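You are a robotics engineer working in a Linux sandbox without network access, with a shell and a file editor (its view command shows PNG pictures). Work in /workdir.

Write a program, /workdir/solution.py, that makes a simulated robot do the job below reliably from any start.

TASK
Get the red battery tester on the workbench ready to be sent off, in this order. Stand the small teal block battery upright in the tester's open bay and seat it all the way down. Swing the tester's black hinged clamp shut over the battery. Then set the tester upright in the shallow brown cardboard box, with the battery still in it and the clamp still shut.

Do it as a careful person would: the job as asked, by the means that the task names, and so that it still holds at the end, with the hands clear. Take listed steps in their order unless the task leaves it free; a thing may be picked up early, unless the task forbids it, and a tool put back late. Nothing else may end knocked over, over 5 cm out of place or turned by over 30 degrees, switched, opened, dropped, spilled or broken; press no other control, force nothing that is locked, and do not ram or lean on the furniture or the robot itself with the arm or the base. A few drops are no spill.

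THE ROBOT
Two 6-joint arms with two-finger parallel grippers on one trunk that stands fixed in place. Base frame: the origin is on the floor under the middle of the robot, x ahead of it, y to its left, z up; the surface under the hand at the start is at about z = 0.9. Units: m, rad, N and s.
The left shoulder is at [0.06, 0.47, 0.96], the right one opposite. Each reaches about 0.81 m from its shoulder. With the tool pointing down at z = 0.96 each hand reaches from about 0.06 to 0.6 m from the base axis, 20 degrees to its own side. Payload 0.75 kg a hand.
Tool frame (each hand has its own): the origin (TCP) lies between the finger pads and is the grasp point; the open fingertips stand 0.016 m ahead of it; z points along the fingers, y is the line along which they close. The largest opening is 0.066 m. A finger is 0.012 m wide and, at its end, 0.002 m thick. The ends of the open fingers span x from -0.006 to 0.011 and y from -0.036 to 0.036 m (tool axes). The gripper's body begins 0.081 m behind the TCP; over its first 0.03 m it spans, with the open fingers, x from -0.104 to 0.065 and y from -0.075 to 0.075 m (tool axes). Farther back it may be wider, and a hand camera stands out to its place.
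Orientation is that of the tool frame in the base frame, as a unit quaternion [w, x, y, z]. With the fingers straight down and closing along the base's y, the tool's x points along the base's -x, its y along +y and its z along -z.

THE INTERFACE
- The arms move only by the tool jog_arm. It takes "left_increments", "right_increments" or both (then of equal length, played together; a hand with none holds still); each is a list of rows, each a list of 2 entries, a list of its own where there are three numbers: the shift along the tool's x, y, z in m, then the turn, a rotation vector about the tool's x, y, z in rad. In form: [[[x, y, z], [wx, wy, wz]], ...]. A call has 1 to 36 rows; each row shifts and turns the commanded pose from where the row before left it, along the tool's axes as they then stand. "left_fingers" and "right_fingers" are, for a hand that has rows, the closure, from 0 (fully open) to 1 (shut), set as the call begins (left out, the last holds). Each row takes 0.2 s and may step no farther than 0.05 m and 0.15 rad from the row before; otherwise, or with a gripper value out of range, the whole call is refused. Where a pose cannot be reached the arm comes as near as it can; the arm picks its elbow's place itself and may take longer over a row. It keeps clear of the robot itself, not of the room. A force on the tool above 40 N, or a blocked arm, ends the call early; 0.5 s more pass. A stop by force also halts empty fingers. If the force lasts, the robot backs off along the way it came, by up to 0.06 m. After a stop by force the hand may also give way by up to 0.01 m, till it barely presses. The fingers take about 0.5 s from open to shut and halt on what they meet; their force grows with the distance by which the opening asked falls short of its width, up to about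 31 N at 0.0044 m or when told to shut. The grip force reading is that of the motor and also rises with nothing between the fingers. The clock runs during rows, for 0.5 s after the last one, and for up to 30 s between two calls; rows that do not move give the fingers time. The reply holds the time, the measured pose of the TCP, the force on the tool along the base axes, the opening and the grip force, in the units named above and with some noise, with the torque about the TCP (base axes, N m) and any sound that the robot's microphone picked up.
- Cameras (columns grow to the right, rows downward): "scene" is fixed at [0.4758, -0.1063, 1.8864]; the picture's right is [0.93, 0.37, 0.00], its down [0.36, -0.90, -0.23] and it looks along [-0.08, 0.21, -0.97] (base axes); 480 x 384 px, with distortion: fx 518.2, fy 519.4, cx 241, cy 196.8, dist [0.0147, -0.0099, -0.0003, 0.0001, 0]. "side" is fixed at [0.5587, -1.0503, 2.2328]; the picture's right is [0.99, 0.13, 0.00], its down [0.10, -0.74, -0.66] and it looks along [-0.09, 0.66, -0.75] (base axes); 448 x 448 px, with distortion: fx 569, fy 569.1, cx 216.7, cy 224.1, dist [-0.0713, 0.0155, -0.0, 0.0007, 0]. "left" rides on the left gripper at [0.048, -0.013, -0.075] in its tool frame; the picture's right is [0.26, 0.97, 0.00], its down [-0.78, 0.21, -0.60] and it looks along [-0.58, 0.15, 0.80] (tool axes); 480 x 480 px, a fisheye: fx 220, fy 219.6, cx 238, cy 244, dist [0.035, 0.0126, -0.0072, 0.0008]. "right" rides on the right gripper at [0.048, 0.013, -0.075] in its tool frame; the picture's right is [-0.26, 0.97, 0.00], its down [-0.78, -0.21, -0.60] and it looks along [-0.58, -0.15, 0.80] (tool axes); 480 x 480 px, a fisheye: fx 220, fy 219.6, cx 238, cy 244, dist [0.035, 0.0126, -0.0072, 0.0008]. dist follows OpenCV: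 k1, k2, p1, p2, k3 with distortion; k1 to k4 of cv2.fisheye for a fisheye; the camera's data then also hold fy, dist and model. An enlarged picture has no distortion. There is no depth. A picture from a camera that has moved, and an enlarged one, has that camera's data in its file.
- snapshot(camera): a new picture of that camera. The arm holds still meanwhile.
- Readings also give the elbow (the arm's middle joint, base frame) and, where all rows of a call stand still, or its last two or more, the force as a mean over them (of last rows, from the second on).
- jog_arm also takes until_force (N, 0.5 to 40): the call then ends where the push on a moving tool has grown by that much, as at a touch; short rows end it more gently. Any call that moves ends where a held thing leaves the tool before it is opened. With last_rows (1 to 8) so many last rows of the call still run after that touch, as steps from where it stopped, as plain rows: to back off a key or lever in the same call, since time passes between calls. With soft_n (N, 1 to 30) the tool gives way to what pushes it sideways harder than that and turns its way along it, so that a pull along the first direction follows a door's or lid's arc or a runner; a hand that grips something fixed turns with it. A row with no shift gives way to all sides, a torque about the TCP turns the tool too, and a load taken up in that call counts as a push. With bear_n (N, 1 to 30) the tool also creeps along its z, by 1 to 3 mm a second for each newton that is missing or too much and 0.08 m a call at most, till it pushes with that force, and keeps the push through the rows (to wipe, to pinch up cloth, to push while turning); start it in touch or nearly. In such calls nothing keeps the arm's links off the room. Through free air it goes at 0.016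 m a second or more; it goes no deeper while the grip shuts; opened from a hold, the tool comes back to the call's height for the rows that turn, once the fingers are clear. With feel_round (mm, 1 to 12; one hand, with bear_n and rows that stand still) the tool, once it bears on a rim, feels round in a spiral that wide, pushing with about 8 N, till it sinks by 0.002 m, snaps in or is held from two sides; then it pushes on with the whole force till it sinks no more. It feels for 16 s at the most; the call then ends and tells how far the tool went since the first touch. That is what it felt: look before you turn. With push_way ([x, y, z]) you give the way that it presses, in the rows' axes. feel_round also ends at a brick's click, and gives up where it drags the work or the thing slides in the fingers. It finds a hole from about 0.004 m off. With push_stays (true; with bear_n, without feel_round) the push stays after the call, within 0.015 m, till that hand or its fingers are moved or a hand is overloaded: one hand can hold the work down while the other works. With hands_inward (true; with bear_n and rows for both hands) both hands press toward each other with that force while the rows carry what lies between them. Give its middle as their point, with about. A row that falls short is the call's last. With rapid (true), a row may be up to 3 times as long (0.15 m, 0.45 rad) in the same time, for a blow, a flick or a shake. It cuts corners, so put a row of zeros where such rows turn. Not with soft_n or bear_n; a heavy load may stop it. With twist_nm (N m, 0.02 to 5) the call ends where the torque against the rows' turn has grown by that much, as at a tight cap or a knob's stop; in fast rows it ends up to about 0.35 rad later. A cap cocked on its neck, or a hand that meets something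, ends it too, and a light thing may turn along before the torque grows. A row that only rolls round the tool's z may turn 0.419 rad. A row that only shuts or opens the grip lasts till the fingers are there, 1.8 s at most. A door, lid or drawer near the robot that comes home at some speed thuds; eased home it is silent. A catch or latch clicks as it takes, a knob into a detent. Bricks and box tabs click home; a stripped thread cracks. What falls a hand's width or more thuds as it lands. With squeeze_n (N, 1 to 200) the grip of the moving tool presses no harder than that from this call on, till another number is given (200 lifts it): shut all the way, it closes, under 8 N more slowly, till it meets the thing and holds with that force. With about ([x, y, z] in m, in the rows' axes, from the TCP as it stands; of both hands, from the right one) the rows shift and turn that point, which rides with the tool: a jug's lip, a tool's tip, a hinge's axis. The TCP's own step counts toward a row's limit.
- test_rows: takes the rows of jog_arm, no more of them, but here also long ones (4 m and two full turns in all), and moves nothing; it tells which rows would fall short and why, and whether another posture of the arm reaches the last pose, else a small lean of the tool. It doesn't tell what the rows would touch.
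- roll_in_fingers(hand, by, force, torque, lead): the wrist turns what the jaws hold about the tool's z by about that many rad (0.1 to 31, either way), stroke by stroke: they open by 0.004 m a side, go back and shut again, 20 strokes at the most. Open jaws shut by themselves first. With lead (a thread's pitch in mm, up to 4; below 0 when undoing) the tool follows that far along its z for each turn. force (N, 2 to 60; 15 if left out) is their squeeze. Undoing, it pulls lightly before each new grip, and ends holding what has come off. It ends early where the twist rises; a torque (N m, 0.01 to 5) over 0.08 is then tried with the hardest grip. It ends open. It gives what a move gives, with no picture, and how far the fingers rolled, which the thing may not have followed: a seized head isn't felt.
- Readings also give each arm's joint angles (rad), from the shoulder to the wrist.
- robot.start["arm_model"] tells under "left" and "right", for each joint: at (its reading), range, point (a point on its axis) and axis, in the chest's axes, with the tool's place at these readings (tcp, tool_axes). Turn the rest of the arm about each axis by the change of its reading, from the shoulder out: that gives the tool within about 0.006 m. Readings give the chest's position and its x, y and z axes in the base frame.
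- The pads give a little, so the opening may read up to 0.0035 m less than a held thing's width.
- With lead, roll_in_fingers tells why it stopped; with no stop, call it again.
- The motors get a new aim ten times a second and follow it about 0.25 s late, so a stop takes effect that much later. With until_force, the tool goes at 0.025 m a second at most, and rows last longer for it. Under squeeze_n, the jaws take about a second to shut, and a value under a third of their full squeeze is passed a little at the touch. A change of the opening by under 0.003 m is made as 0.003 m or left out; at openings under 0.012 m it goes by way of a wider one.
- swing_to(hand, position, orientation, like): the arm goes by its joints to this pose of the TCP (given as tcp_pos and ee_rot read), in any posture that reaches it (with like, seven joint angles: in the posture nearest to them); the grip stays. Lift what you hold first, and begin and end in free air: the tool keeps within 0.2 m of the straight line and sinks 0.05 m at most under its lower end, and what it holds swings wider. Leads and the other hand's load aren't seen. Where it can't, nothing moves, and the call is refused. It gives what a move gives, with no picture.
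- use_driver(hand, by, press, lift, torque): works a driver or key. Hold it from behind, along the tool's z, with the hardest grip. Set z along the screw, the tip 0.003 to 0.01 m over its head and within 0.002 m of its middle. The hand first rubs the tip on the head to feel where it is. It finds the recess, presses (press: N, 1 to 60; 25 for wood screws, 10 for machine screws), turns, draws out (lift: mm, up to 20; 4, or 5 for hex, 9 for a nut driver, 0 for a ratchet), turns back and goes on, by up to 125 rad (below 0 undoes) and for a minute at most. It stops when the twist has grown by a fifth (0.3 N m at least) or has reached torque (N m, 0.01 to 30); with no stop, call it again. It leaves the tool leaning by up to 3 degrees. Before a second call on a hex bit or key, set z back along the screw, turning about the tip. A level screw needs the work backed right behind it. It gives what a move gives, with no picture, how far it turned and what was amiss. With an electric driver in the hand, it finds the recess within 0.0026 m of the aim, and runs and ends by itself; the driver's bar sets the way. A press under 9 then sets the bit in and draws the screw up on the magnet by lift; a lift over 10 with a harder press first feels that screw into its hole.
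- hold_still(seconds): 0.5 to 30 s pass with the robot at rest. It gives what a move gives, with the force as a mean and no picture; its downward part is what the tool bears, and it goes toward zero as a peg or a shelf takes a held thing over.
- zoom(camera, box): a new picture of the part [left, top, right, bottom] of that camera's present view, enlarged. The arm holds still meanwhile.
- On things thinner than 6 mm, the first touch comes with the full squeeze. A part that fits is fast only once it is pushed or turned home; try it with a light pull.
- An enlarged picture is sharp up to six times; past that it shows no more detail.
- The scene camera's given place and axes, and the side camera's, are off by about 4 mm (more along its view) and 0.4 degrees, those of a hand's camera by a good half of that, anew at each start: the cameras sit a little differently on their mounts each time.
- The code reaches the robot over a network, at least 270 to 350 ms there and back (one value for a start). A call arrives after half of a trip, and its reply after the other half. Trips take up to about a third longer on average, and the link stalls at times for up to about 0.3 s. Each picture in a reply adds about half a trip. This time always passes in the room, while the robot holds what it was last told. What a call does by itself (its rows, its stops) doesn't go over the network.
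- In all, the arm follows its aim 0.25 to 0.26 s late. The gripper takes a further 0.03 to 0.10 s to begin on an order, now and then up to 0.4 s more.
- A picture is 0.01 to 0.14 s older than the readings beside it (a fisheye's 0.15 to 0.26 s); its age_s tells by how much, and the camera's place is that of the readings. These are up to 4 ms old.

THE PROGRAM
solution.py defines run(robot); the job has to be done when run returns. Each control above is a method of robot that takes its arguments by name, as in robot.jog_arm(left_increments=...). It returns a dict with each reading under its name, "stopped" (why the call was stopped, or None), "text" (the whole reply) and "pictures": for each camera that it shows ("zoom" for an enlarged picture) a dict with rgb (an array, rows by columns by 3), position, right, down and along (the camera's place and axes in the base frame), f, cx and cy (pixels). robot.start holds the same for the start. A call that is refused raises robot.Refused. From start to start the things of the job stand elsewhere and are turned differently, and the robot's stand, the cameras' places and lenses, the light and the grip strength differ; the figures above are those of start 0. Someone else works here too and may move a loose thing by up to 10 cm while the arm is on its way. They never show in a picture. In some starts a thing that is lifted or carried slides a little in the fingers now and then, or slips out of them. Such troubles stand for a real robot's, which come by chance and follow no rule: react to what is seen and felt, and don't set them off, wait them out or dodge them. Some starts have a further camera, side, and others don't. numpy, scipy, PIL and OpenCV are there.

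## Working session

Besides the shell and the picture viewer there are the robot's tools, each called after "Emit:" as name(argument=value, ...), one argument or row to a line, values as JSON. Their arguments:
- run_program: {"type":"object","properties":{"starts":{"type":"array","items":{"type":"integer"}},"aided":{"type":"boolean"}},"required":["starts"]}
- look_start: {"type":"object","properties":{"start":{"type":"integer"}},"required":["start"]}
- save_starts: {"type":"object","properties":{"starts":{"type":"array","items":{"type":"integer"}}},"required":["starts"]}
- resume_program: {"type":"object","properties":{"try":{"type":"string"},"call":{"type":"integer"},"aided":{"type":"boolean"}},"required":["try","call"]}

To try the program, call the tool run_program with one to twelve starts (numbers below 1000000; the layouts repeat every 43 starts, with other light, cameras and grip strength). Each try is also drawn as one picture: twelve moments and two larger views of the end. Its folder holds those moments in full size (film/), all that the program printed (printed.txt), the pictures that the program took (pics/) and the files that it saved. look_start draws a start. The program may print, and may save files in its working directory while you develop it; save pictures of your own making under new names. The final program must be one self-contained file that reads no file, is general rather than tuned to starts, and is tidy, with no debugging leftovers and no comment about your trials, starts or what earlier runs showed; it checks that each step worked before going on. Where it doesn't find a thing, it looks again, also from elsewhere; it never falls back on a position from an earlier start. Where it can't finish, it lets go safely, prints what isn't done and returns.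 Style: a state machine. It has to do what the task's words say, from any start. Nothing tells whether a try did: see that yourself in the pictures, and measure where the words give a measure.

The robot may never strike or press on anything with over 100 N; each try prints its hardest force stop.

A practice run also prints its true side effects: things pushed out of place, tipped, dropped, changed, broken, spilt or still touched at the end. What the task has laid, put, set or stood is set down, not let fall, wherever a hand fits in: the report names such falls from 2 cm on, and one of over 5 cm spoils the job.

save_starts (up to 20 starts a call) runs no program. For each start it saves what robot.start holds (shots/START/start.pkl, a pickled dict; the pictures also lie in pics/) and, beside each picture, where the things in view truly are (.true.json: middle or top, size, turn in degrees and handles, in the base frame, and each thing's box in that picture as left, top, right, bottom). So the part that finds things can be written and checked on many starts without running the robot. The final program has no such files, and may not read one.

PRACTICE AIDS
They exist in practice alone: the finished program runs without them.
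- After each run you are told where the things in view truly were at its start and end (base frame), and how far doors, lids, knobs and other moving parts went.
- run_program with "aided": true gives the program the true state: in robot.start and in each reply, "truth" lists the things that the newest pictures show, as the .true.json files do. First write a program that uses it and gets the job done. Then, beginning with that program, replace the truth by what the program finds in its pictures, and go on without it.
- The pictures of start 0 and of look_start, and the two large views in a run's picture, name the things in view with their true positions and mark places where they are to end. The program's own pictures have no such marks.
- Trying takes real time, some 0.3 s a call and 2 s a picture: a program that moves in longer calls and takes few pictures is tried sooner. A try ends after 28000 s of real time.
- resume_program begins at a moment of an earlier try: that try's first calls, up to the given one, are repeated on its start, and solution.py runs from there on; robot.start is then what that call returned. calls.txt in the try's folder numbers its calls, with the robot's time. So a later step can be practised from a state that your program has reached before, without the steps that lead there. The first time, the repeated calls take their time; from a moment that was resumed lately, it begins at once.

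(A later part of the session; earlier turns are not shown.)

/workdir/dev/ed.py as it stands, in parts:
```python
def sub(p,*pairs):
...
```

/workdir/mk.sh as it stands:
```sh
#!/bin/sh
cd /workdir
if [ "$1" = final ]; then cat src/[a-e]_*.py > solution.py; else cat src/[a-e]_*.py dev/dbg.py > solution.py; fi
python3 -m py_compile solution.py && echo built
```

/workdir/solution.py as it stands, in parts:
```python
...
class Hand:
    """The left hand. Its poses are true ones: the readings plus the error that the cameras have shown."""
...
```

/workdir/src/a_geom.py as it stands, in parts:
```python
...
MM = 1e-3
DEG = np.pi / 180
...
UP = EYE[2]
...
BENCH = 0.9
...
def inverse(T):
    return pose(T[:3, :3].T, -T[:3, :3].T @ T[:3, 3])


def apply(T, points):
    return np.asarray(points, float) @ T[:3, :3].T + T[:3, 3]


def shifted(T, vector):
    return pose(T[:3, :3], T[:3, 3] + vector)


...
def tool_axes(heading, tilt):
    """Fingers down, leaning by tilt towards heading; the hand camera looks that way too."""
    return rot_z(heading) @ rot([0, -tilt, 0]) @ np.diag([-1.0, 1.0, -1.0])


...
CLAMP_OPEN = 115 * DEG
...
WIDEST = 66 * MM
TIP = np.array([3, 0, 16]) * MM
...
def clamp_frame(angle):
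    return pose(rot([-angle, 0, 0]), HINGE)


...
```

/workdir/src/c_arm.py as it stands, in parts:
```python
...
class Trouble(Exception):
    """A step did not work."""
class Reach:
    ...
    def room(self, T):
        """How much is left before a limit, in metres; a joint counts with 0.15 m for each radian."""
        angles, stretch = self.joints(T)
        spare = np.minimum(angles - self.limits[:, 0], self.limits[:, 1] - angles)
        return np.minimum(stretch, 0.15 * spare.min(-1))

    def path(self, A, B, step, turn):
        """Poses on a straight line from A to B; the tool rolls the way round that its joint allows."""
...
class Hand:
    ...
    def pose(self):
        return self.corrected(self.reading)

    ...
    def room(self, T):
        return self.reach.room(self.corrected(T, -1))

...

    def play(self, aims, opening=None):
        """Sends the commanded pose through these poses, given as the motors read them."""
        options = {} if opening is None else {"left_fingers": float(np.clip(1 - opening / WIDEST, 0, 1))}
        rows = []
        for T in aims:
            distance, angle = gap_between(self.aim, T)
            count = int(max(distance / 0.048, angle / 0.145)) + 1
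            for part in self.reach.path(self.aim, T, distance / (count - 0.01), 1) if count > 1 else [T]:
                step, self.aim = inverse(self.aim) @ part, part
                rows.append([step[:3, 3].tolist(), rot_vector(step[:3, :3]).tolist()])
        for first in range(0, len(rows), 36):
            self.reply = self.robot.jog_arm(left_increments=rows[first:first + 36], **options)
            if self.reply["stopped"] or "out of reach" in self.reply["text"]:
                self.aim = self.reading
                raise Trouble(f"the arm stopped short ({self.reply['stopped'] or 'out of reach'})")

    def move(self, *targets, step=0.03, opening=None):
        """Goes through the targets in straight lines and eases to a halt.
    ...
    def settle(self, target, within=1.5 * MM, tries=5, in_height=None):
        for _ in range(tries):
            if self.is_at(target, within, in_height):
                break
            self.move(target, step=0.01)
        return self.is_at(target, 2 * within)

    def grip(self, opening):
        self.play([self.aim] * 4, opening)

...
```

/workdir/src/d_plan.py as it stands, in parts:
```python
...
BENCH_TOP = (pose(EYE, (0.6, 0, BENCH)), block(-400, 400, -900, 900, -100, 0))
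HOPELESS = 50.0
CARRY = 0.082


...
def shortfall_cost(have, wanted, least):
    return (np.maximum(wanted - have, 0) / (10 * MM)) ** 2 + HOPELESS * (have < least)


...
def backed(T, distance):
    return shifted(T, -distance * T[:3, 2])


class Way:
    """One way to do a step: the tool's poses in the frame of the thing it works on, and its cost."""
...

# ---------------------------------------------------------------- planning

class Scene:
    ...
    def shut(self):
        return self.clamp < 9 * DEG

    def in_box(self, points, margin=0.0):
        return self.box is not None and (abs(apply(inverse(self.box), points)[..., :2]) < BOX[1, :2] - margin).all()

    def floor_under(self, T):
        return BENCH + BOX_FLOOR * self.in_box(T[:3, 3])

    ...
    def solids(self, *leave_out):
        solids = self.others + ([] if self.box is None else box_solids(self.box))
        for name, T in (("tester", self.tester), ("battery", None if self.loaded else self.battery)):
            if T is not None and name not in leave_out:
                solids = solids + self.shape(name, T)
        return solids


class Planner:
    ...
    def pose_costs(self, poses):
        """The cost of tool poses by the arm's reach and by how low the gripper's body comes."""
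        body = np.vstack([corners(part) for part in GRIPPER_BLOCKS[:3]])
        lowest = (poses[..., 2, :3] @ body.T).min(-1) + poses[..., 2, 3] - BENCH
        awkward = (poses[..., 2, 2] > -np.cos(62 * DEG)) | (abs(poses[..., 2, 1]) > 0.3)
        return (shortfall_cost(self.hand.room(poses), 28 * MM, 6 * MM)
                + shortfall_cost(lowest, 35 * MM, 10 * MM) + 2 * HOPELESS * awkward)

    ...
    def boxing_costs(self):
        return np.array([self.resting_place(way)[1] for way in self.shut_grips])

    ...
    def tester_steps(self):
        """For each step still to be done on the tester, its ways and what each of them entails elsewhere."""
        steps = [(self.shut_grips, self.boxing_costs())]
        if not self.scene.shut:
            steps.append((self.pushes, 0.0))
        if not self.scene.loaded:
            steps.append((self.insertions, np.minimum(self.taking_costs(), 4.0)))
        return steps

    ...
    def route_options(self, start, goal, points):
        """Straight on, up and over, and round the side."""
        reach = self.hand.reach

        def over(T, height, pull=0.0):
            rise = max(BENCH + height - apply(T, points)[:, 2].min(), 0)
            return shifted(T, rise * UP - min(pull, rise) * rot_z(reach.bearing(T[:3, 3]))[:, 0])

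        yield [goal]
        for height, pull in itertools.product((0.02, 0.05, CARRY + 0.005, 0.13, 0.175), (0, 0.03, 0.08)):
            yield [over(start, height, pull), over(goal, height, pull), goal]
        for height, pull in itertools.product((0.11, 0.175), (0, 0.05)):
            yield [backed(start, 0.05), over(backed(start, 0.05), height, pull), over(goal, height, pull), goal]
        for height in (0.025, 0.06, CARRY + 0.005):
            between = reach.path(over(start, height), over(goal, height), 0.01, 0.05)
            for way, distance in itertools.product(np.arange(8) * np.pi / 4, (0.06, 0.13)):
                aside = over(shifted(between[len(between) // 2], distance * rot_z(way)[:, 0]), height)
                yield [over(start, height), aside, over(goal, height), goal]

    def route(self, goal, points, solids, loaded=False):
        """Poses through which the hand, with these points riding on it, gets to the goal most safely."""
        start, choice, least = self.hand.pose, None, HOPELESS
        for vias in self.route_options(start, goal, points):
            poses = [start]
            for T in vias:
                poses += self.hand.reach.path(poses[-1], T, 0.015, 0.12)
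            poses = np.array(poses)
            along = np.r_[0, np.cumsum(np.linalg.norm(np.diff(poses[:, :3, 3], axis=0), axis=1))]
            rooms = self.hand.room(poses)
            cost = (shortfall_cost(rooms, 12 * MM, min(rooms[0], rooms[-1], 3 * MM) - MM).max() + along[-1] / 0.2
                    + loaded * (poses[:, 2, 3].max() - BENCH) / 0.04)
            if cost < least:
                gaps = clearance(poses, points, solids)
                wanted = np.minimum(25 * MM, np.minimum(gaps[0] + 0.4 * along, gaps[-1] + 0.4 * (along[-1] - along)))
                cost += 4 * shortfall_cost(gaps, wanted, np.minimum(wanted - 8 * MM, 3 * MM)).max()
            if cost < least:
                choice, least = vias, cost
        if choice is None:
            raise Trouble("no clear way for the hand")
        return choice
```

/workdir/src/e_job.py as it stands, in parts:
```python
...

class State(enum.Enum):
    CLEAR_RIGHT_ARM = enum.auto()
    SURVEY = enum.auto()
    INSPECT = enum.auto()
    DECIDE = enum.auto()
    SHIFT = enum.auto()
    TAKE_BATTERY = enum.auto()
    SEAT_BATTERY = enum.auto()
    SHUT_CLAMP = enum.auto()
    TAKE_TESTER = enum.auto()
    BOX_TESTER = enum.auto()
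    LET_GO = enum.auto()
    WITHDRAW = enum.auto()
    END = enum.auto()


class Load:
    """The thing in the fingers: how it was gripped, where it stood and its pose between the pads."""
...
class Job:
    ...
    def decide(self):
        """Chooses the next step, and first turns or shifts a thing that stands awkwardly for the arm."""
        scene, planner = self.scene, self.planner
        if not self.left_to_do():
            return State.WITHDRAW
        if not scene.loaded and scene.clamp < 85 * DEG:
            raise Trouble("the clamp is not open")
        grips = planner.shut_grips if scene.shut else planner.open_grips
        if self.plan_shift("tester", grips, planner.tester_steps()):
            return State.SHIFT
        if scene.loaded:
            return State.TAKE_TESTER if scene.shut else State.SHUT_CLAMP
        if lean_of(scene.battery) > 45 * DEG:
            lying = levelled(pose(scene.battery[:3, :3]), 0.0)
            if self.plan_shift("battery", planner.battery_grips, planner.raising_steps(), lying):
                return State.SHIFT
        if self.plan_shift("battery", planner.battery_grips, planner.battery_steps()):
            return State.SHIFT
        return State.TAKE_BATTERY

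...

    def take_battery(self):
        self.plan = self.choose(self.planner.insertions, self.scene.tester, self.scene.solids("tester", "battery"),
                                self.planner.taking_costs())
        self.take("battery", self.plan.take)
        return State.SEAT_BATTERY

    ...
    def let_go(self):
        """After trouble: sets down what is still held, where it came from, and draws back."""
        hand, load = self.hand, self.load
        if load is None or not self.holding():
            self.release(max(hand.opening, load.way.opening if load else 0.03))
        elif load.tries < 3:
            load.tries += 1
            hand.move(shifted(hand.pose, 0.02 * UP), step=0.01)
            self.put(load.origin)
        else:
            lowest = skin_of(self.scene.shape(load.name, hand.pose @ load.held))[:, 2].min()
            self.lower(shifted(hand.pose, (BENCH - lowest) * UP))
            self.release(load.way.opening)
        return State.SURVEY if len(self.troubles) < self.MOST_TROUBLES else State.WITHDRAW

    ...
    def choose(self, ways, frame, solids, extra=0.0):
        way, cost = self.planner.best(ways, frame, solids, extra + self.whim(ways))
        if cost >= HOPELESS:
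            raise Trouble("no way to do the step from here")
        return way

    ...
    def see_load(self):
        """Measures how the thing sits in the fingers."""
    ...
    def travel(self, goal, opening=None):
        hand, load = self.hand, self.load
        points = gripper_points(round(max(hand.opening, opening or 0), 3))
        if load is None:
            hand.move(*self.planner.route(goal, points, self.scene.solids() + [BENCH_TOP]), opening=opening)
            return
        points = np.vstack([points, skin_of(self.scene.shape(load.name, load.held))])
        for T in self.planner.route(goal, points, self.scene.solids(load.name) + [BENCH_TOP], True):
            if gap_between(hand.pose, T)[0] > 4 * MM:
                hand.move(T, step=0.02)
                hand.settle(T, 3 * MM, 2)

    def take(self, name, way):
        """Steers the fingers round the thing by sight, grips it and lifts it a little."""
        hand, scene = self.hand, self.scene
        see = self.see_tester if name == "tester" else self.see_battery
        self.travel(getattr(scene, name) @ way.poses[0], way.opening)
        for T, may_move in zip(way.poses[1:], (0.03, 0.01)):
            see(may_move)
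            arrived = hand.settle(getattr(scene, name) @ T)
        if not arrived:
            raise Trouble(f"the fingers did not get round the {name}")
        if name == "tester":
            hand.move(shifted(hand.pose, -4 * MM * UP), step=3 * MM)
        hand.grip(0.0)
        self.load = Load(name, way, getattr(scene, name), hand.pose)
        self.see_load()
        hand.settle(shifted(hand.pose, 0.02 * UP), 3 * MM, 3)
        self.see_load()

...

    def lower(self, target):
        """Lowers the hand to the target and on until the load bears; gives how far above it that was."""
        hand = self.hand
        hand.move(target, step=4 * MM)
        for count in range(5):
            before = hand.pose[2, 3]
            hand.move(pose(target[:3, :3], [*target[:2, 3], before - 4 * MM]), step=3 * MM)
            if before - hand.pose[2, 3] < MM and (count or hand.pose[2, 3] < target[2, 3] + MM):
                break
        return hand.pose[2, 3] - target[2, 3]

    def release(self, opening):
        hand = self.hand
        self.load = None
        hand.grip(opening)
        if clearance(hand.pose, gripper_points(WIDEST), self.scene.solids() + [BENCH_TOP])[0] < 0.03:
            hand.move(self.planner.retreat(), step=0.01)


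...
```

```bash
cd /workdir && cat dev/dbg.py dev/sum.py dev/ed.py dev/p1.py dev/common.py; cat solution.py | tail -60; ls runs dev
```

```text
import pickle,builtins,time,traceback
np.set_printoptions(precision=4,suppress=True,linewidth=200)
_F=open('dbg.txt','w')
def dprint(*a): builtins.print(*a,file=_F,flush=True)
GOAL=[HERE];LOG=[];J=[None];TR={}
def truth(r): return {t['name']+('_top' if 'top' in t else ''):t for t in r.get('truth',[])}
def nm(w):
    if w is None:return '--'
    T=w.poses[-1];return f"h{np.arctan2(-T[0,1],T[1,1])/DEG:.0f}t{np.arctan2(-T[2,0],-T[2,2])/DEG:.0f}"
def pl(T):return 'None' if T is None else f"({T[0,3]*1e3:.0f},{T[1,3]*1e3:.0f},{T[2,3]*1e3-900:.1f} y{yaw_of(T)/DEG:.0f} l{lean_of(T)/DEG:.1f})"
def v(a,k=1,n=0):return '['+' '.join(f"{x*k:.{n}f}" for x in a)+']'
class Proxy:
    def __init__(s,r): s.r=r;s.start=r.start;s.Refused=r.Refused;s.n=0
    def __getattr__(s,k):
        def f(**kw):
            r=getattr(s.r,k)(**kw);s.n+=1;TR.update(truth(r))
            if k in('jog_arm','swing_to'):
                H=J[0].hand;old=H.reply;H.reply=r;M=H.reading;P=H.pose;H.reply=old
                extra=[l for l in r['text'].split('\n') if not l.startswith(('left_','right_','chest','clock')) and 'joints allow' not in l];o=''
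                tr=truth(r)
                for q in('battery tester','block battery'):
                    if q in tr:o+=f" {q[-6]}{v(np.array(tr[q]['centre'])-[0,0,.9],1e3)}{tr[q]['yaw']:.0f}/{tr[q]['tilt']}"
                if 'battery tester contact clamp' in tr:o+=f" cl{tr['battery tester contact clamp']['now']:.0f}"
                dprint(f"   .{s.n} t{r['clock']:.0f} n{len(kw.get('left_increments',[]))} p{v(P[:3,3]-[0,0,.9],1e3)} e{v(P[:3,3]-GOAL[0][:3,3],1e3)} q{v((H.reach.joints(M)[0]-H.reach.joints(H.aim)[0])[1:3],1e3)} op{r['left_opening']*1e3:.0f}/{r['left_finger_force']:.0f}{o}",r['stopped'] or '',extra or '')
            else: s.last=(s.n,list(r['pictures'].values())[0])
            return r
        return f
_pi=Picture.__init__
def _pinit(s,d):
    _pi(s,d);s.data=d;s.n=J[0].robot.n if J[0] else 0
Picture.__init__=_pinit
def snap(p):return dict(n=p.n,pic={k:x for k,x in p.data.items()},place=p.place.copy(),clear=np.packbits(p.clear),on_hand=p.on_hand,truth=dict(TR))
def wrapf(name,show,keep=None):
    f=globals()[name]
    def g(*a,**k):
        r=f(*a,**k)
        if sys._getframe(1).f_code.co_name not in('<genexpr>','<listcomp>','search_tester','search_battery') or name.startswith('search'):
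            dprint('  ',name,show(r,*a));LOG.append((name,keep(r,*a) if keep else None))
        return r
    globals()[name]=g
import sys
print=lambda *a:(builtins.print(*a) if a[0].startswith(("Done","Not done")) else None)
_sf=lambda r,p,*a:'None' if r is None else f"#{r.picture.n} {r.worth:.2f} {r.share:.2f} {r.count} {pl(r.pose)}"
_kf=lambda r,p,*a:dict(p=snap(r.picture if r else p),seen=r and r.seen,share=r and r.share,args=a,mount=J[0].hand.mount,opening=J[0].hand.opening)
for _n in('fit_held_battery','best_fit','fit_tester','fit_battery','search_tester','search_battery'):wrapf(_n,_sf,_kf)
wrapf('clamp_angle',lambda r,*a:f"{r[0]/DEG:.0f} {r[1]:.2f}",lambda r,p,seen:dict(p=snap(p),seen=seen,r=r))
wrapf('marked_way_round',lambda r,*a:f"{pl(r[0])} {r[1]:.2f}")
wrapf('search_box',lambda r,*a:f"{pl(r[0])} {r[1]:.2f}",lambda r,ps,*a:dict(ps=[snap(p) for p in ps],r=r))
wrapf('find_obstacles',lambda r,*a:' '.join(v([*T[:2,3],*c[1]],1e3) for T,c in r if T[1,3]>-.1),lambda r,ps,known:dict(ps=[snap(p) for p in ps],r=r,known=known))
def wrapm(cls,name,before=None,after=None):
    f=getattr(cls,name)
    def g(s,*a,**k):
        if before:dprint(before(s,*a))
        try:r=f(s,*a,**k)
        except Trouble as t:
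            if before and name.upper() in State.__members__:dprint('!!!',t)
            raise
        if after:dprint(after(s,r,*a))
        return r
    setattr(cls,name,g)
for _s in State:
    if _s.name!='END':wrapm(Job,_s.name.lower(),lambda s,n=_s.name:f"== {n} T{pl(s.scene.tester)} B{pl(s.scene.battery)} cl{s.scene.clamp/DEG:.0f} loaded{s.scene.loaded} skew{v(s.hand.skew,1/DEG,1)} off{v(s.hand.offset,1e3)}")
wrapm(Job,'take',lambda s,n,w:f" take {n} {nm(w)}")
wrapm(Job,'put',lambda s,p:f" put {pl(p)}")
wrapm(Job,'lower',lambda s,p:f" lower {pl(p)}")
wrapm(Job,'choose',None,lambda s,r,*a:f" choose {nm(r)}")
wrapm(Job,'see_load',None,lambda s,r,*a:f"   tip in load {v(apply(inverse(s.load.held),TIP),1e3,1)} turn {v(rot_vector((s.load.way.poses[-1]@s.load.held)[:3,:3]),1/DEG)}")
wrapm(Job,'see_both',None,lambda s,r,*a:f"   foot in bay {pl(shifted(inverse(s.scene.tester)@s.hand.pose@s.load.held,-SEAT+[0,0,.9]))}")
_mv=Hand.move
def _move(s,*t,**k):
    GOAL[0]=t[-1];return _mv(s,*t,**k)
Hand.move=_move
def run(robot):
    J[0]=Job(Proxy(robot))
    try:J[0].run()
    except Exception:
        dprint(traceback.format_exc());raise
    finally:pickle.dump(LOG,open('log.pkl','wb'))
import sys,glob,re
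for d in sorted(glob.glob(f'/workdir/runs/{sys.argv[1]}_start*')):
    o=[];t=open(d+'/dbg.txt').read()
    for l in t.split('\n'):
        if l.startswith('=='):o.append(l.split()[1].lower().replace('_battery','B').replace('_tester','T'))
        elif l.startswith('!!!'):o.append('<<'+l[4:]+'>>')
        elif l.startswith((' choose',' take')):o.append(l.split()[-1])
        elif l.startswith(('Traceback',)):o.append('CRASH '+t.strip().split('\n')[-1])
    o=[x for x in o if x not in('decide','clear_right_arm','let_go')]
    print(d.split('/')[-1],' '.join(x for i,x in enumerate(o) if not i or x!=o[i-1])[:int(sys.argv[2]) if sys.argv[2:] else 500])
def sub(p,*pairs):
    p='/workdir/src/'+p;s=open(p).read()
    for a,b in pairs:
        if isinstance(a,tuple):
            i=s.index(a[0]);j=s.index(a[1],i+1);s=s[:i]+b+s[j:]
        else:
            assert s.count(a)==1,(p,a,s.count(a));s=s.replace(a,b)
    open(p,'w').write(s)
from common import *
class FakeRobot:
    def __init__(s,st): s.start=st
def setup(s):
    st,T=shot(s);H=Hand(FakeRobot(st));S=Scene();S.tester=tpose(T['battery tester']);S.battery=tpose(T['block battery']);S.box=tpose(T['ornament box_top'])
    b=T.get('pool water tester read button');px,py=(b['centre'][0]+.063,b['centre'][1]) if b else (.6,.4)
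    S.others=[(flat_pose(px,py,0),block(-94,94,-54,54,0,54)),(flat_pose(px,py,0),block(0,80,-35,35,0,88)),(flat_pose(px+.08,py-.12,0),block(-18,18,-18,18,0,66))]
    return H,S
def nm(w):
    if w is None:return '--'
    T=w.poses[-1];return f"h{np.arctan2(-T[0,1],T[1,1])/DEG:.0f}t{np.arctan2(-T[2,0],-T[2,2])/DEG:.0f}"
def pl(T):return f"({T[0,3]:.2f},{T[1,3]:.2f},{yaw_of(T)/DEG:.0f})"
if __name__=='__main__':
  P=None
  for s in (map(int,sys.argv[1:]) if sys.argv[1:] else range(43)):
    H,S=setup(s);t0=time.time()
    if P is None:
        P=Planner(H,S)
        for k in('pushes','shut_grips','open_grips'):print(k,' '.join(nm(w) for w in getattr(P,k)))
    P.hand,P.scene=H,S;o=f"{s} {pl(S.tester)}"
    for k in range(3):
        steps=P.tester_steps();c=P.outlook('tester',steps,S.tester)
        sh=P.shift('tester',P.open_grips,steps,HERE,c-3) if c>6 else None
        if sh is None:break
        S.tester=sh[1];o+=f" {c:.0f} SHIFT {nm(sh[0])} {pl(sh[1])}"
    for k in range(2):
        steps=P.battery_steps();c=P.outlook('battery',steps,S.battery)
        sh=P.shift('battery',P.battery_grips,steps,HERE,c-3) if c>6 else None
        if sh is None:break
        S.battery=sh[1];o+=f" {c:.0f} BAT {nm(sh[0])}"
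    i,ci=P.best(P.insertions,S.tester,S.solids('tester','battery'),P.taking_costs())
    p,cp=P.best(P.pushes,S.tester,S.solids('tester','battery'))
    l,cl=P.best(P.shut_grips,S.tester,S.solids('tester','battery'),P.boxing_costs())
    print(o,f"ins {nm(i)} {ci:.1f} push {nm(p)} {cp:.1f} lift {nm(l)} {cl:.1f} {time.time()-t0:.0f}s")
import sys,pickle,glob,json,time,os
for _f in sorted(glob.glob('/workdir/src/[a-e]_*.py')): exec(compile(open(_f).read(),_f,'exec'))
from PIL import Image
np.set_printoptions(precision=4,suppress=True,linewidth=170)
def meas(r,side='left'):
    q=r[side+'_ee_rot'];return pose(Rotation.from_quat([*q[1:],q[0]]).as_matrix(),r[side+'_tcp_pos'])
def truth(r): return {t['name']+('_top' if 'top' in t else ''):t for t in r['truth']}
def shot(s):
    T={}
    for f in glob.glob(f'/workdir/shots/{s}/pics/*.true.json'):
        for t in json.load(open(f))['things']: T[t['name']+('_top' if 'top' in t else '')]=t
    return pickle.load(open(f'/workdir/shots/{s}/start.pkl','rb')),T
def tpose(t): return flat_pose(*(t.get('centre') or t['top'])[:2],t['yaw']*DEG)
def handpic(data,r,side='left'):
    p=Picture(data);p.cover_fingers(inverse(meas(r,side))@p.place,r[side+'_opening']);return p
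def overlay(pic,pts=(),sc=1,mask=True,text=''):
    im=pic.rgb.copy()
    if mask: im[pic.clear==0]=im[pic.clear==0]*.7+[0,0,70]
    im=cv2.resize(np.clip(im,0,255).astype(np.uint8),None,fx=sc,fy=sc,interpolation=cv2.INTER_CUBIC)
    for P in pts:
        for u in pic.project(P):
            if np.all(abs(u)<5000): cv2.circle(im,tuple(np.round((u+.5)*sc-.5).astype(int).tolist()),1,(255,255,0),-1)
    cv2.putText(im,text,(3,14),0,.5,(255,255,255));return im
def grid(ims,cols,out='/workdir/pics/a.png',size=None):
    if size: ims=[cv2.resize(i,(size,int(size*i.shape[0]/i.shape[1])),interpolation=cv2.INTER_AREA) for i in ims]
    w=max(i.shape[1] for i in ims);h=max(i.shape[0] for i in ims);M=Image.new('RGB',(w*cols,h*((len(ims)+cols-1)//cols)))
    for k,i in enumerate(ims): M.paste(Image.fromarray(i),(w*(k%cols),h*(k//cols)))
    M.save(out)
def loadpic(f):
    d=json.load(open(f.replace('.png','.json')));d=d.get('camera',d) if isinstance(d.get('camera'),dict) else d;d['rgb']=np.array(Image.open(f).convert('RGB'));return Picture(d)
def wire(im,pic,T,cub,sc=1,col=(0,255,255)):
    C=corners(cub);U=(pic.project(apply(T,C))+.5)*sc-.5
    for i in range(8):
        for j in range(i):
            if bin(i^j).count('1')==1:cv2.line(im,tuple(np.round(U[i]*16).astype(int).tolist()),tuple(np.round(U[j]*16).astype(int).tolist()),col,1,cv2.LINE_AA,4)
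def logpic(l):
    p=Picture(l['pic']);p.place=l['place'];p.cover_fingers(l['mount'],l['opening']);return p
def unsnap(d):
    p=Picture(d['pic']);p.place=d['place'];p.clear=np.unpackbits(d['clear'])[:p.clear.size].reshape(p.clear.shape);p.on_hand=d['on_hand'];p.n=d['n'];p.data=d['pic'];p.truth=d['truth'];return p
def log(run): return pickle.load(open(f'/workdir/runs/{run}/log.pkl','rb'))
        wanted, stretch = self.reach.joints(np.array(poses))
        if stretch.min() < min(3 * MM, stretch[0] - MM):
            raise Trouble("the pose is out of the arm's reach")
        lead = self.reach.joints(self.aim)[0] - wanted[0] - self.side * self.SLACK
        aims = []
        for before, angles in zip(wanted, wanted[1:]):
            self.side = np.clip(self.side + (angles - before) / 0.004, 0, 1)
            aims.append(self.reach.tool(angles + lead + self.side * self.SLACK))
        self.play(aims, opening)

    def is_at(self, target, within, in_height=None):
        """Whether the hand is at the target; unless told otherwise it may be off twice as far in height."""
        miss = (self.pose - target)[:3, 3] / [within, within, in_height or 2 * within]
        return max(np.hypot(*miss[:2]), abs(miss[2])) < 1 and gap_between(self.pose, target)[1] < 1.2 * DEG + 5 * within

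    def settle(self, target, within=1.5 * MM, tries=5, in_height=None):
        for _ in range(tries):
            if self.is_at(target, within, in_height):
                break
            self.move(target, step=0.01)
        return self.is_at(target, 2 * within)

    def grip(self, opening):
        self.play([self.aim] * 4, opening)

    def frame_around(self, points):
        """The part of the fisheye's view that holds these points, kept off its rim where it enlarges badly."""
        at = self.lens.project(apply(inverse(self.pose @ self.mount), points)) - self.lens.centre
        half = np.clip(np.ptp(at, axis=0).max() / 2 + 10, 45, 140)
        box = np.clip((at.min(0) + at.max(0)) / 2, -170, 170) + [[-half], [half]]
        far = abs(box).max(0)
        far *= min(1, 230 / np.linalg.norm(far))
        return (np.clip(box, -far, far) + self.lens.centre).astype(int).ravel().tolist()

    def look(self, points=None):
        """A picture from the hand's camera: the whole view, or enlarged around these points."""
        if points is None:
            data = self.robot.snapshot(camera="left")["pictures"]["left"]
        else:
            data = self.robot.zoom(camera="left", box=self.frame_around(points))["pictures"]["zoom"]
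        picture = Picture(data)
        picture.place, picture.reading = self.pose @ self.mount, self.reading
        picture.cover_fingers(self.mount, self.opening)
        return picture
def run(robot):
    np.set_printoptions(precision=1,suppress=True)
    H=Hand(robot)
    P=[pose(tool_axes(h,t),p) for h,t,p in ((-.3,.2,(.32,.2,1.18)),(0.5,.5,(.5,.3,1.12)),(-1,.4,(.36,0,1.15)))]
    def tour(n):
        o=n
        for T in P:
            H.move(T);o+=f" e{(H.pose-T)[:3,3]*1e3} q{(H.reach.joints(H.reading)[0]-H.reach.joints(H.aim)[0])*1e3}"
        print(o)
    tour('base')
    r=robot.jog_arm(left_increments=[[[0,0,0],[.04,0.03,0.05]]]);H.reply=r
    tour('off')
    a=H.reading;q=Rotation.from_matrix(a[:3,:3]).as_quat()
    r=robot.swing_to(hand='left',position=a[:3,3].tolist(),orientation=[q[3],*q[:3]],like=list(H.reply['left_joint angles']))
    print(r['clock']-H.reply['clock'],r['text'][:0]);H.reply=r;H.aim=a;print((H.reading-a)[:3,3]*1e3)
    tour('sync')
dev:
D.pkl
a6.py
base.py
cal1.py
cal2.py
cal3.py
cb.txt
common.py
ct.txt
dbg.py
e1.py
e2.py
e3.py
e4.py
e5.py
e6.py
ed.py
fit.py
p1.py
p2.py
sight.py
sum.py
t1.py
t10.py
t2.py
t3.py
t4.py
t5.py
t6.py
t7.py
t8.py
t9.py
tri.py
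v10.py
v11.py
v12.py
v13.py
v14.py
v15.py
v2.py
v3.py
v4.py
v5.py
v6.py
v7.py
v8.py
v9.py

runs:
004_start0
005_start0
005_start3
006_start0
007_start3
008_start5
008_start6
009_start14
009_start21
009_start3
010_start3
011_start14
011_start3
012_start3
013_start0
013_start1
013_start2
013_start4
013_start5
013_start6
014_start0
014_start1
014_start2
014_start4
015_start0
015_start1
015_start2
015_start4
015_start7
015_start8
016_start1
017_start1
```

```bash
cd /workdir && sed -i 's/(-1,.4,(.36,0,1.15))/(-.9,.3,(.36,0.1,1.12))/; s/(0.5,.5,(.5,.3,1.12))/(0.3,.5,(.48,.3,1.12))/' solution.py && python3 - <<'E'
s=open('/workdir/solution.py').read()
s=s.replace("""    H=Hand(robot)
""","""    H=Hand(robot);_m=H.move
""")
open('/workdir/solution.py','w').write(s)
E
tail -16 solution.py
```

```text
def run(robot):
    np.set_printoptions(precision=1,suppress=True)
    H=Hand(robot);_m=H.move
    P=[pose(tool_axes(h,t),p) for h,t,p in ((-.3,.2,(.32,.2,1.18)),(0.3,.5,(.48,.3,1.12)),(-.9,.3,(.36,0.1,1.12)))]
    def tour(n):
        o=n
        for T in P:
            H.move(T);o+=f" e{(H.pose-T)[:3,3]*1e3} q{(H.reach.joints(H.reading)[0]-H.reach.joints(H.aim)[0])*1e3}"
        print(o)
    tour('base')
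    r=robot.jog_arm(left_increments=[[[0,0,0],[.04,0.03,0.05]]]);H.reply=r
    tour('off')
    a=H.reading;q=Rotation.from_matrix(a[:3,:3]).as_quat()
    r=robot.swing_to(hand='left',position=a[:3,3].tolist(),orientation=[q[3],*q[:3]],like=list(H.reply['left_joint angles']))
    print(r['clock']-H.reply['clock'],r['text'][:0]);H.reply=r;H.aim=a;print((H.reading-a)[:3,3]*1e3)
    tour('sync')
```

Emit:
run_program(
  starts=[1],
  aided=true,
)

```text
start 1: the program ran to its end; ended at 27 s after 11 calls; force stops 0; side effects: none; picture: runs/018_start1/film.png
truly, at the start (base frame, m): block battery middle [0.455, 0.323, 0.924], turned -139.0 degrees; battery tester bay top [0.61, 0.199, 0.93], turned -54.0 degrees; battery tester contact clamp middle [0.586, 0.232, 1.016], turned to 115.0 degrees (shut 0.0, open 115.0); battery tester middle [0.597, 0.159, 0.939], turned 36.0 degrees; ornament box top [0.58, -0.096, 0.904], turned -177.0 degrees; empty can middle [0.4, -0.5, 0.961], turned -90.0 degrees; pool water tester read button middle [0.537, 0.4, 0.943], slid to -0.0 (shut 0.0, open 0.004); battery tester test button middle [0.637, 0.161, 0.938], slid to -0.0 (shut 0.0, open 0.004); pool water tester light cap middle [0.637, 0.4, 0.973], turned to -0.0 degrees (shut 0.0, open 110.0); pool water tester middle [0.6, 0.4, 0.922], turned -90.0 degrees
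truly, at the end (base frame, m): block battery middle [0.455, 0.323, 0.924], turned -139.0 degrees; battery tester bay top [0.61, 0.199, 0.93], turned -54.0 degrees; battery tester contact clamp middle [0.586, 0.232, 1.016], turned to 115.0 degrees (shut 0.0, open 115.0); battery tester middle [0.597, 0.159, 0.939], turned 36.0 degrees; ornament box top [0.58, -0.096, 0.904], turned -177.0 degrees; empty can middle [0.4, -0.5, 0.961], turned -90.0 degrees; battery tester test button middle [0.637, 0.161, 0.938], slid to -0.0 (shut 0.0, open 0.004); ornament box middle [0.58, -0.096, 0.93], turned -177.0 degrees; pool water tester read button middle [0.537, 0.4, 0.943], slid to -0.0 (shut 0.0, open 0.004); test vial middle [0.68, 0.28, 0.931], turned -180.0 degrees; pool water tester light cap middle [0.637, 0.4, 0.973], turned to -0.0 degrees (shut 0.0, open 110.0); pool water tester middle [0.6, 0.4, 0.922], turned -90.0 degrees; battery drawer middle [0.497, 0.3, 0.742], slid to 0.0 (shut 0.0, open 0.4)
truly, parts that move: battery tester contact clamp turns from 0 (shut) to 115 (open) degrees: 115 at the start, 115 to 115 on the way, 115 at the end; pool water tester read button slides from 0 (shut) to 4 (open) mm: -0 at the start, -0 to -0 on the way, -0 at the end; battery tester test button slides from 0 (shut) to 4 (open) mm: -0 at the start, -0 to -0 on the way, -0 at the end; pool water tester light cap turns from 0 (shut) to 110 (open) degrees: -0 at the start, -0 to -0 on the way, -0 at the end; battery drawer slides from 0 (shut) to 400 (open) mm: 0 at the start, 0 to 0 on the way, 0 at the end
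base e[-0.5 -0.4 -2.1] q[ 3.6 19.4 -3.6  1.7  3.6  5.4] e[ 0.2 -0.2 -3.3] q[ -0.6 -11.1  13.9  12.3   3.8  -4.2] e[1.2 0.2 1.1] q[-2.1 -9.9  8.9 -1.9 -1.2  3.7]
off e[10.7  4.4 -0.3] q[-41.1  61.9 -59.9  43.   41.5 -96. ] e[  1.2 -15.8  -3.1] q[-18.   43.6 -64.6  54.8  29.2 -99.7] e[-6.2  9.5  4.1] q[-22.7  13.1 -28.8  47.3  39.8 -68.9]
1.0 
[ 0.2 -0.3 -1.6]
sync e[ 0.3  1.5 -2.4] q[ 3.1 35.5 11.3 -1.  -2.1 -3.2] e[-0.8  0.2 -2.8] q[ 0.5  1.  17.   6.5  3.9 -9. ] e[ 1.2 -0.1 -0.5] q[-4.2  5.6 11.8  1.   0.6  3.7]
```

```bash
cd /workdir && cat > /tmp/e.py <<'E'
import sys;sys.path.insert(0,'/workdir/dev')
from ed import sub
sub('c_arm.py',
("""    def play(self, aims, opening=None):
        \"\"\"Sends the commanded pose through these poses, given as the motors read them.\"\"\"
        options = {} if opening is None else {"left_fingers": float(np.clip(1 - opening / WIDEST, 0, 1))}
""","""    def play(self, aims, opening=None, **options):
        \"\"\"Sends the commanded pose through these poses, given as the motors read them.\"\"\"
        if opening is not None:
            options["left_fingers"] = float(np.clip(1 - opening / WIDEST, 0, 1))
"""),
("""                self.aim = self.reading
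                raise Trouble(f"the arm stopped short ({self.reply['stopped'] or 'out of reach'})")
""","""                reason = self.reply["stopped"] or "out of reach"
                self.regain_aim()
                raise Trouble(f"the arm stopped short ({reason})")

    def regain_aim(self):
        \"\"\"A stop leaves the commanded pose unknown; a swing to where the hand already is sets it anew.\"\"\"
        now = self.reply
        self.aim, self.side = self.reading, np.full(6, 0.5)
        with contextlib.suppress(self.robot.Refused):
            self.reply = self.robot.swing_to(hand="left", position=list(now["left_tcp_pos"]),
                                             orientation=list(now["left_ee_rot"]), like=list(now["left_joint angles"]))
"""),
("""    def grip(self, opening):
        self.play([self.aim] * 4, opening)
""","""    def grip(self, opening):
        self.play([self.aim] * 4, opening)

    def squeeze(self, force):
        self.play([self.aim] * 8, 0.0, squeeze_n=force)
"""))
sub('d_plan.py',
("CARRY = 0.082\n","LIFT, CARRY = 0.015, 0.082\n"),
("""        return (shortfall_cost(self.hand.room(poses), 28 * MM, 6 * MM)""","""        return (shortfall_cost(self.hand.room(poses), 30 * MM, 9 * MM)"""),
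("""itertools.product((0.02, 0.05, CARRY + 0.005, 0.13, 0.175), (0, 0.03, 0.08)):""","""itertools.product((LIFT, 0.03, 0.05, CARRY + 0.005, 0.13, 0.175), (0, 0.03, 0.08)):"""),
("""        for height in (0.025, 0.06, CARRY + 0.005):""","""        for height in (LIFT, 0.03, 0.06, CARRY + 0.005):"""),
("""            cost = (shortfall_cost(rooms, 12 * MM, min(rooms[0], rooms[-1], 3 * MM) - MM).max() + along[-1] / 0.2
                    + loaded * (poses[:, 2, 3].max() - BENCH) / 0.04)""",
"""            cost = 4 * shortfall_cost(rooms, min(rooms[0], rooms[-1], 25 * MM), min(rooms[0], rooms[-1], 4 * MM) - MM).max()
            cost += along[-1] / 0.2 + loaded * (poses[:, 2, 3].max() - BENCH) / 0.04"""),
("""# ---------------------------------------------------------------- planning
""","""def clamp_pulls(clamp):
    \"\"\"Ways to pinch the clamp's tab where it stands at this angle and draw it open.\"\"\"
    ways, pad = [], TIP - 7 * MM * UP
    spots = [apply(clamp_frame(angle), [0, -55 * MM, -MM]) for angle in np.linspace(clamp, 105 * DEG, 8)]
    for heading, tilt in ((90, 0), (90, 15), (90, 30), (90, 45), (-90, 0), (-90, 10)):
        axes = tool_axes(heading * DEG, tilt * DEG)
        poses = [pose(axes, spot - axes @ pad) for spot in spots]
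        ways.append(Way([backed(poses[0], 0.05), backed(poses[0], 0.022), *poses, backed(poses[-1], 0.03)], 44 * MM,
                        (tilt / 30 - 1) ** 2))
    return ways


# ---------------------------------------------------------------- planning
"""),
("""        return self.clamp < 9 * DEG
""","""        return self.clamp < 9 * DEG

    @property
    def barred(self):
        \"\"\"Whether the clamp stands in the battery's way.\"\"\"
        return not self.loaded and self.clamp < 85 * DEG
"""),
("""        steps = [(self.shut_grips, self.boxing_costs())]
""","""        if self.scene.barred:
            return [(clamp_pulls(self.scene.clamp), 0.0)]
        steps = [(self.shut_grips, self.boxing_costs())]
"""))
sub('e_job.py',
("""    SHIFT = enum.auto()
""","""    SHIFT = enum.auto()
    OPEN_CLAMP = enum.auto()
"""),
("""        if not scene.loaded and scene.clamp < 85 * DEG:
            raise Trouble("the clamp is not open")
""",""),
("""        if scene.loaded:
            return State.TAKE_TESTER if""","""        if scene.barred:
            return State.OPEN_CLAMP
        if scene.loaded:
            return State.TAKE_TESTER if"""),
("""    def take_battery(self):
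""","""    def open_clamp(self):
        \"\"\"Opens a clamp that has been knocked shut over the empty bay.\"\"\"
        hand, scene = self.hand, self.scene
        way = self.choose(clamp_pulls(scene.clamp), scene.tester, scene.solids("tester"))
        self.reach_round("tester", way)
        hand.squeeze(LIGHT_GRIP)
        hand.move(*(scene.tester @ way.poses[3:-1]), step=6 * MM)
        scene.clamp = CLAMP_OPEN
        self.release(way.opening)
        return State.INSPECT

    def take_battery(self):
"""),
(("    def take(self, name, way):","    def lower(self, target):"),'''    def reach_round(self, name, way):
        """Steers the open fingers by sight through the first three poses of the way."""
        hand, scene = self.hand, self.scene
        see = self.see_tester if name == "tester" else self.see_battery
        self.travel(getattr(scene, name) @ way.poses[0], way.opening)
        for T, may_move in zip(way.poses[1:], (0.03, 0.01)):
            see(may_move)
            arrived = hand.settle(getattr(scene, name) @ T)
        if not arrived:
            raise Trouble(f"the fingers did not get round the {name}")

    def take(self, name, way):
        """Grips the thing and lifts it a little."""
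        hand = self.hand
        self.reach_round(name, way)
        if name == "tester":
            hand.move(shifted(hand.pose, -4 * MM * UP), step=3 * MM)
        hand.squeeze(FULL_GRIP)
        self.load = Load(name, way, getattr(self.scene, name), hand.pose)
        self.see_load()
        hand.settle(shifted(hand.pose, LIFT * UP), 2 * MM, 3)
        self.see_load()

    def put(self, place):
        """Carries the load over the place, sets it down and lets go."""
        load = self.load
        self.travel(shifted(place, LIFT * UP) @ inverse(load.held))
        with contextlib.suppress(Trouble):
            self.see_load()
        self.hand.settle(shifted(place, 0.012 * UP) @ inverse(load.held), 2.5 * MM)
        if self.lower(place @ inverse(load.held)) > 0.02:
            raise Trouble(f"something is under the {load.name}")
        setattr(self.scene, load.name, place)
        self.release(load.way.opening)

'''),
("""        for T in self.planner.route(goal, points, self.scene.solids(load.name) + [BENCH_TOP], True):""",
"""        bench = shifted(BENCH_TOP[0], -12 * MM * UP), BENCH_TOP[1]
        for T in self.planner.route(goal, points, self.scene.solids(load.name) + [bench], True):"""),
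("""            hand.move(shifted(hand.pose, 0.02 * UP), step=0.01)
            self.put(load.origin)""","""            hand.move(shifted(hand.pose, 0.01 * UP), step=0.01)
            self.put(load.origin)"""),
("""class State(enum.Enum):""","""LIGHT_GRIP, FULL_GRIP = 4, 200


class State(enum.Enum):"""))
E
python3 /tmp/e.py && ./mk.sh && (cd dev && (python3 p1.py $(seq 0 21) > /tmp/p1a.txt & python3 p1.py $(seq 22 42) > /tmp/p1b.txt; wait); cat /tmp/p1a.txt; tail -n +4 /tmp/p1b.txt)
```

```text
built
pushes h-40t15 h-40t30 h-40t45 h-40t60 h-20t15 h-20t30 h-20t45 h-20t60 h-0t15 h-0t30 h-0t45 h-0t60 h20t15 h20t30 h20t45 h20t60 h40t15 h40t30 h40t45 h40t60 h-140t15 h-140t30 h-140t45 h-140t60 h-160t15 h-160t30 h-160t45 h-160t60 h180t15 h180t30 h180t45 h180t60 h160t15 h160t30 h160t45 h160t60 h140t15 h140t30 h140t45 h140t60
shut_grips h90t-0 h90t5 h90t10 h90t15 h90t20 h90t25 h90t30 h90t35 h90t40 h90t45 h90t50 h90t55 h-90t-0 h-90t5 h-90t10 h-90t15 h-90t20 h-90t25 h-90t30 h-90t35 h-90t40 h-90t45 h-90t50 h-90t55 h-0t40 h-0t45 h-0t50 h-0t55 h180t40 h180t45 h180t50 h180t55
open_grips h90t5 h90t10 h90t15 h90t20 h90t25 h90t30 h90t35 h90t40 h90t45 h90t50 h90t55 h-90t55 h-0t45 h-0t50 h-0t55 h180t45 h180t50 h180t55
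0 (0.55,0.14,-27) 10 SHIFT h-0t45 (0.52,0.17,-75) ins h90t30 0.1 push h-0t45 0.0 lift h90t35 0.6 4s
1 (0.60,0.16,36) 15 SHIFT h-0t50 (0.54,0.22,-60) ins h90t30 0.1 push h-0t45 0.0 lift h90t50 2.1 4s
2 (0.54,0.12,10) 12 SHIFT h-0t50 (0.42,0.24,0) ins h90t15 0.7 push h-0t45 0.0 lift h90t35 0.6 3s
3 (0.53,0.19,-84) ins h90t25 0.0 push h-0t60 0.2 lift h90t25 0.4 2s
4 (0.45,0.15,-176) ins h90t30 1.9 push h180t45 0.0 lift h90t35 0.6 2s
5 (0.41,0.11,9) 8 SHIFT h90t5 (0.41,0.17,0) 7 BAT h-90t40 ins h90t15 0.3 push h-0t45 0.0 lift h-90t35 0.8 4s
6 (0.42,0.13,82) ins h90t15 0.5 push h180t45 0.0 lift h-90t35 0.8 2s
7 (0.57,0.23,2) 9 SHIFT h-0t50 (0.54,0.23,-60) ins h90t30 0.1 push h-0t45 0.0 lift h90t35 0.6 4s
8 (0.56,0.13,-91) ins h90t40 0.6 push h20t60 1.6 lift h90t35 2.0 2s
9 (0.59,0.10,-122) 101 SHIFT h90t35 (0.41,0.28,165) ins h90t15 3.1 push h180t45 0.0 lift h-90t55 4.6 4s
10 (0.51,0.16,-107) ins h90t25 0.2 push h20t60 0.6 lift h90t30 0.5 2s
11 (0.60,0.18,169) ins h90t45 1.2 push h180t45 0.0 lift h90t40 0.8 2s
12 (0.64,0.19,143) 10 SHIFT h180t45 (0.58,0.22,180) ins h90t25 0.0 push h180t45 0.0 lift h90t35 0.5 3s
13 (0.62,0.14,17) 11 SHIFT h-0t50 (0.51,0.20,-60) ins h90t25 0.0 push h-0t45 0.0 lift h90t40 0.8 4s
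14 (0.58,0.23,21) ins h-0t30 7.1 push h-0t45 0.0 lift h-90t20 0.5 2s
15 (0.59,0.12,-10) 13 SHIFT h-0t50 (0.50,0.18,-75) ins h90t15 0.9 push h-0t45 0.0 lift h90t35 0.6 4s
16 (0.46,0.15,55) 9 SHIFT h-0t50 (0.40,0.18,75) ins h90t20 0.1 push h180t45 0.0 lift h-90t35 0.8 4s
17 (0.41,0.14,-117) ins h90t25 0.0 push h-0t60 0.2 lift h90t35 0.6 2s
18 (0.55,0.18,-94) ins h90t25 0.0 push h20t60 0.6 lift h90t35 0.6 2s
19 (0.62,0.26,19) 9 SHIFT h-0t50 (0.53,0.29,-45) ins h90t25 0.0 push h-0t45 0.0 lift h90t10 0.0 3s
20 (0.50,0.09,133) 17 SHIFT h90t5 (0.47,0.12,135) ins h90t25 0.0 push h180t45 0.0 lift h90t55 4.5 4s
21 (0.47,0.15,153) ins h90t25 0.0 push h180t45 0.0 lift h90t35 0.6 2s
22 (0.43,0.16,-73) 64 BAT h-0t10 ins h90t20 0.1 push h-0t45 0.0 lift h90t35 0.6 3s
23 (0.39,0.13,166) ins h90t15 1.1 push h180t45 0.0 lift h90t35 0.6 2s
24 (0.57,0.21,95) ins h180t30 7.7 push h180t45 0.0 lift h-90t40 1.0 2s
25 (0.63,0.18,148) 11 SHIFT h180t45 (0.57,0.21,180) ins h90t25 0.0 push h180t45 0.0 lift h90t35 0.5 4s
26 (0.46,0.11,117) ins h90t15 0.7 push h180t45 0.0 lift h-90t55 4.4 2s
27 (0.46,0.22,175) 8 BAT h-0t-20 ins h90t25 0.0 push h180t45 0.0 lift h90t25 0.3 2s
28 (0.61,0.12,-15) 18 SHIFT h-0t50 (0.43,0.24,0) 94 BAT h-0t-10 ins h90t25 0.0 push h-0t45 0.0 lift h-90t45 2.9 4s
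29 (0.46,0.07,-5) 67 SHIFT h-0t50 (0.40,0.16,30) ins h90t15 3.5 push h-0t45 0.0 lift h180t45 6.8 4s
30 (0.42,0.10,84) 77 BAT h-0t20 ins h90t15 2.7 push h180t45 0.0 lift h-90t50 1.5 3s
31 (0.65,0.20,-151) 70 BAT h90t-0 ins h90t40 0.6 push h140t60 1.8 lift h90t35 0.5 3s
32 (0.53,0.16,1) ins h-0t30 7.1 push h-0t45 0.0 lift h-90t25 0.6 2s
33 (0.59,0.20,1) ins h-0t30 7.1 push h-0t45 0.0 lift h-0t50 2.0 2s
34 (0.58,0.30,-97) ins h90t25 0.0 push h20t60 0.6 lift h90t15 0.1 2s
35 (0.42,0.11,-24) 71 SHIFT h90t5 (0.39,0.17,-15) ins h90t30 0.3 push h-0t45 0.0 lift h-90t55 4.4 4s
36 (0.40,0.14,-172) ins h90t25 0.0 push h180t45 0.0 lift h90t25 0.3 2s
37 (0.56,0.12,-159) ins h90t25 0.0 push h160t60 0.6 lift h90t35 0.6 2s
38 (0.55,0.10,-144) ins h90t30 0.1 push h140t60 2.3 lift h90t45 5.4 3s
39 (0.55,0.11,-50) ins h-0t35 7.4 push h-0t45 0.0 lift h-0t55 4.3 3s
40 (0.64,0.23,94) 13 SHIFT h-90t55 (0.46,0.41,0) ins h90t25 0.0 push h-0t45 0.0 lift h90t-0 0.0 3s
41 (0.43,0.11,-175) 8 BAT h-0t-10 ins h90t20 0.1 push h180t45 0.0 lift h90t50 1.2 3s
42 (0.52,0.12,83) ins h180t30 7.6 push h180t45 0.0 lift h-90t55 4.4 3s
```

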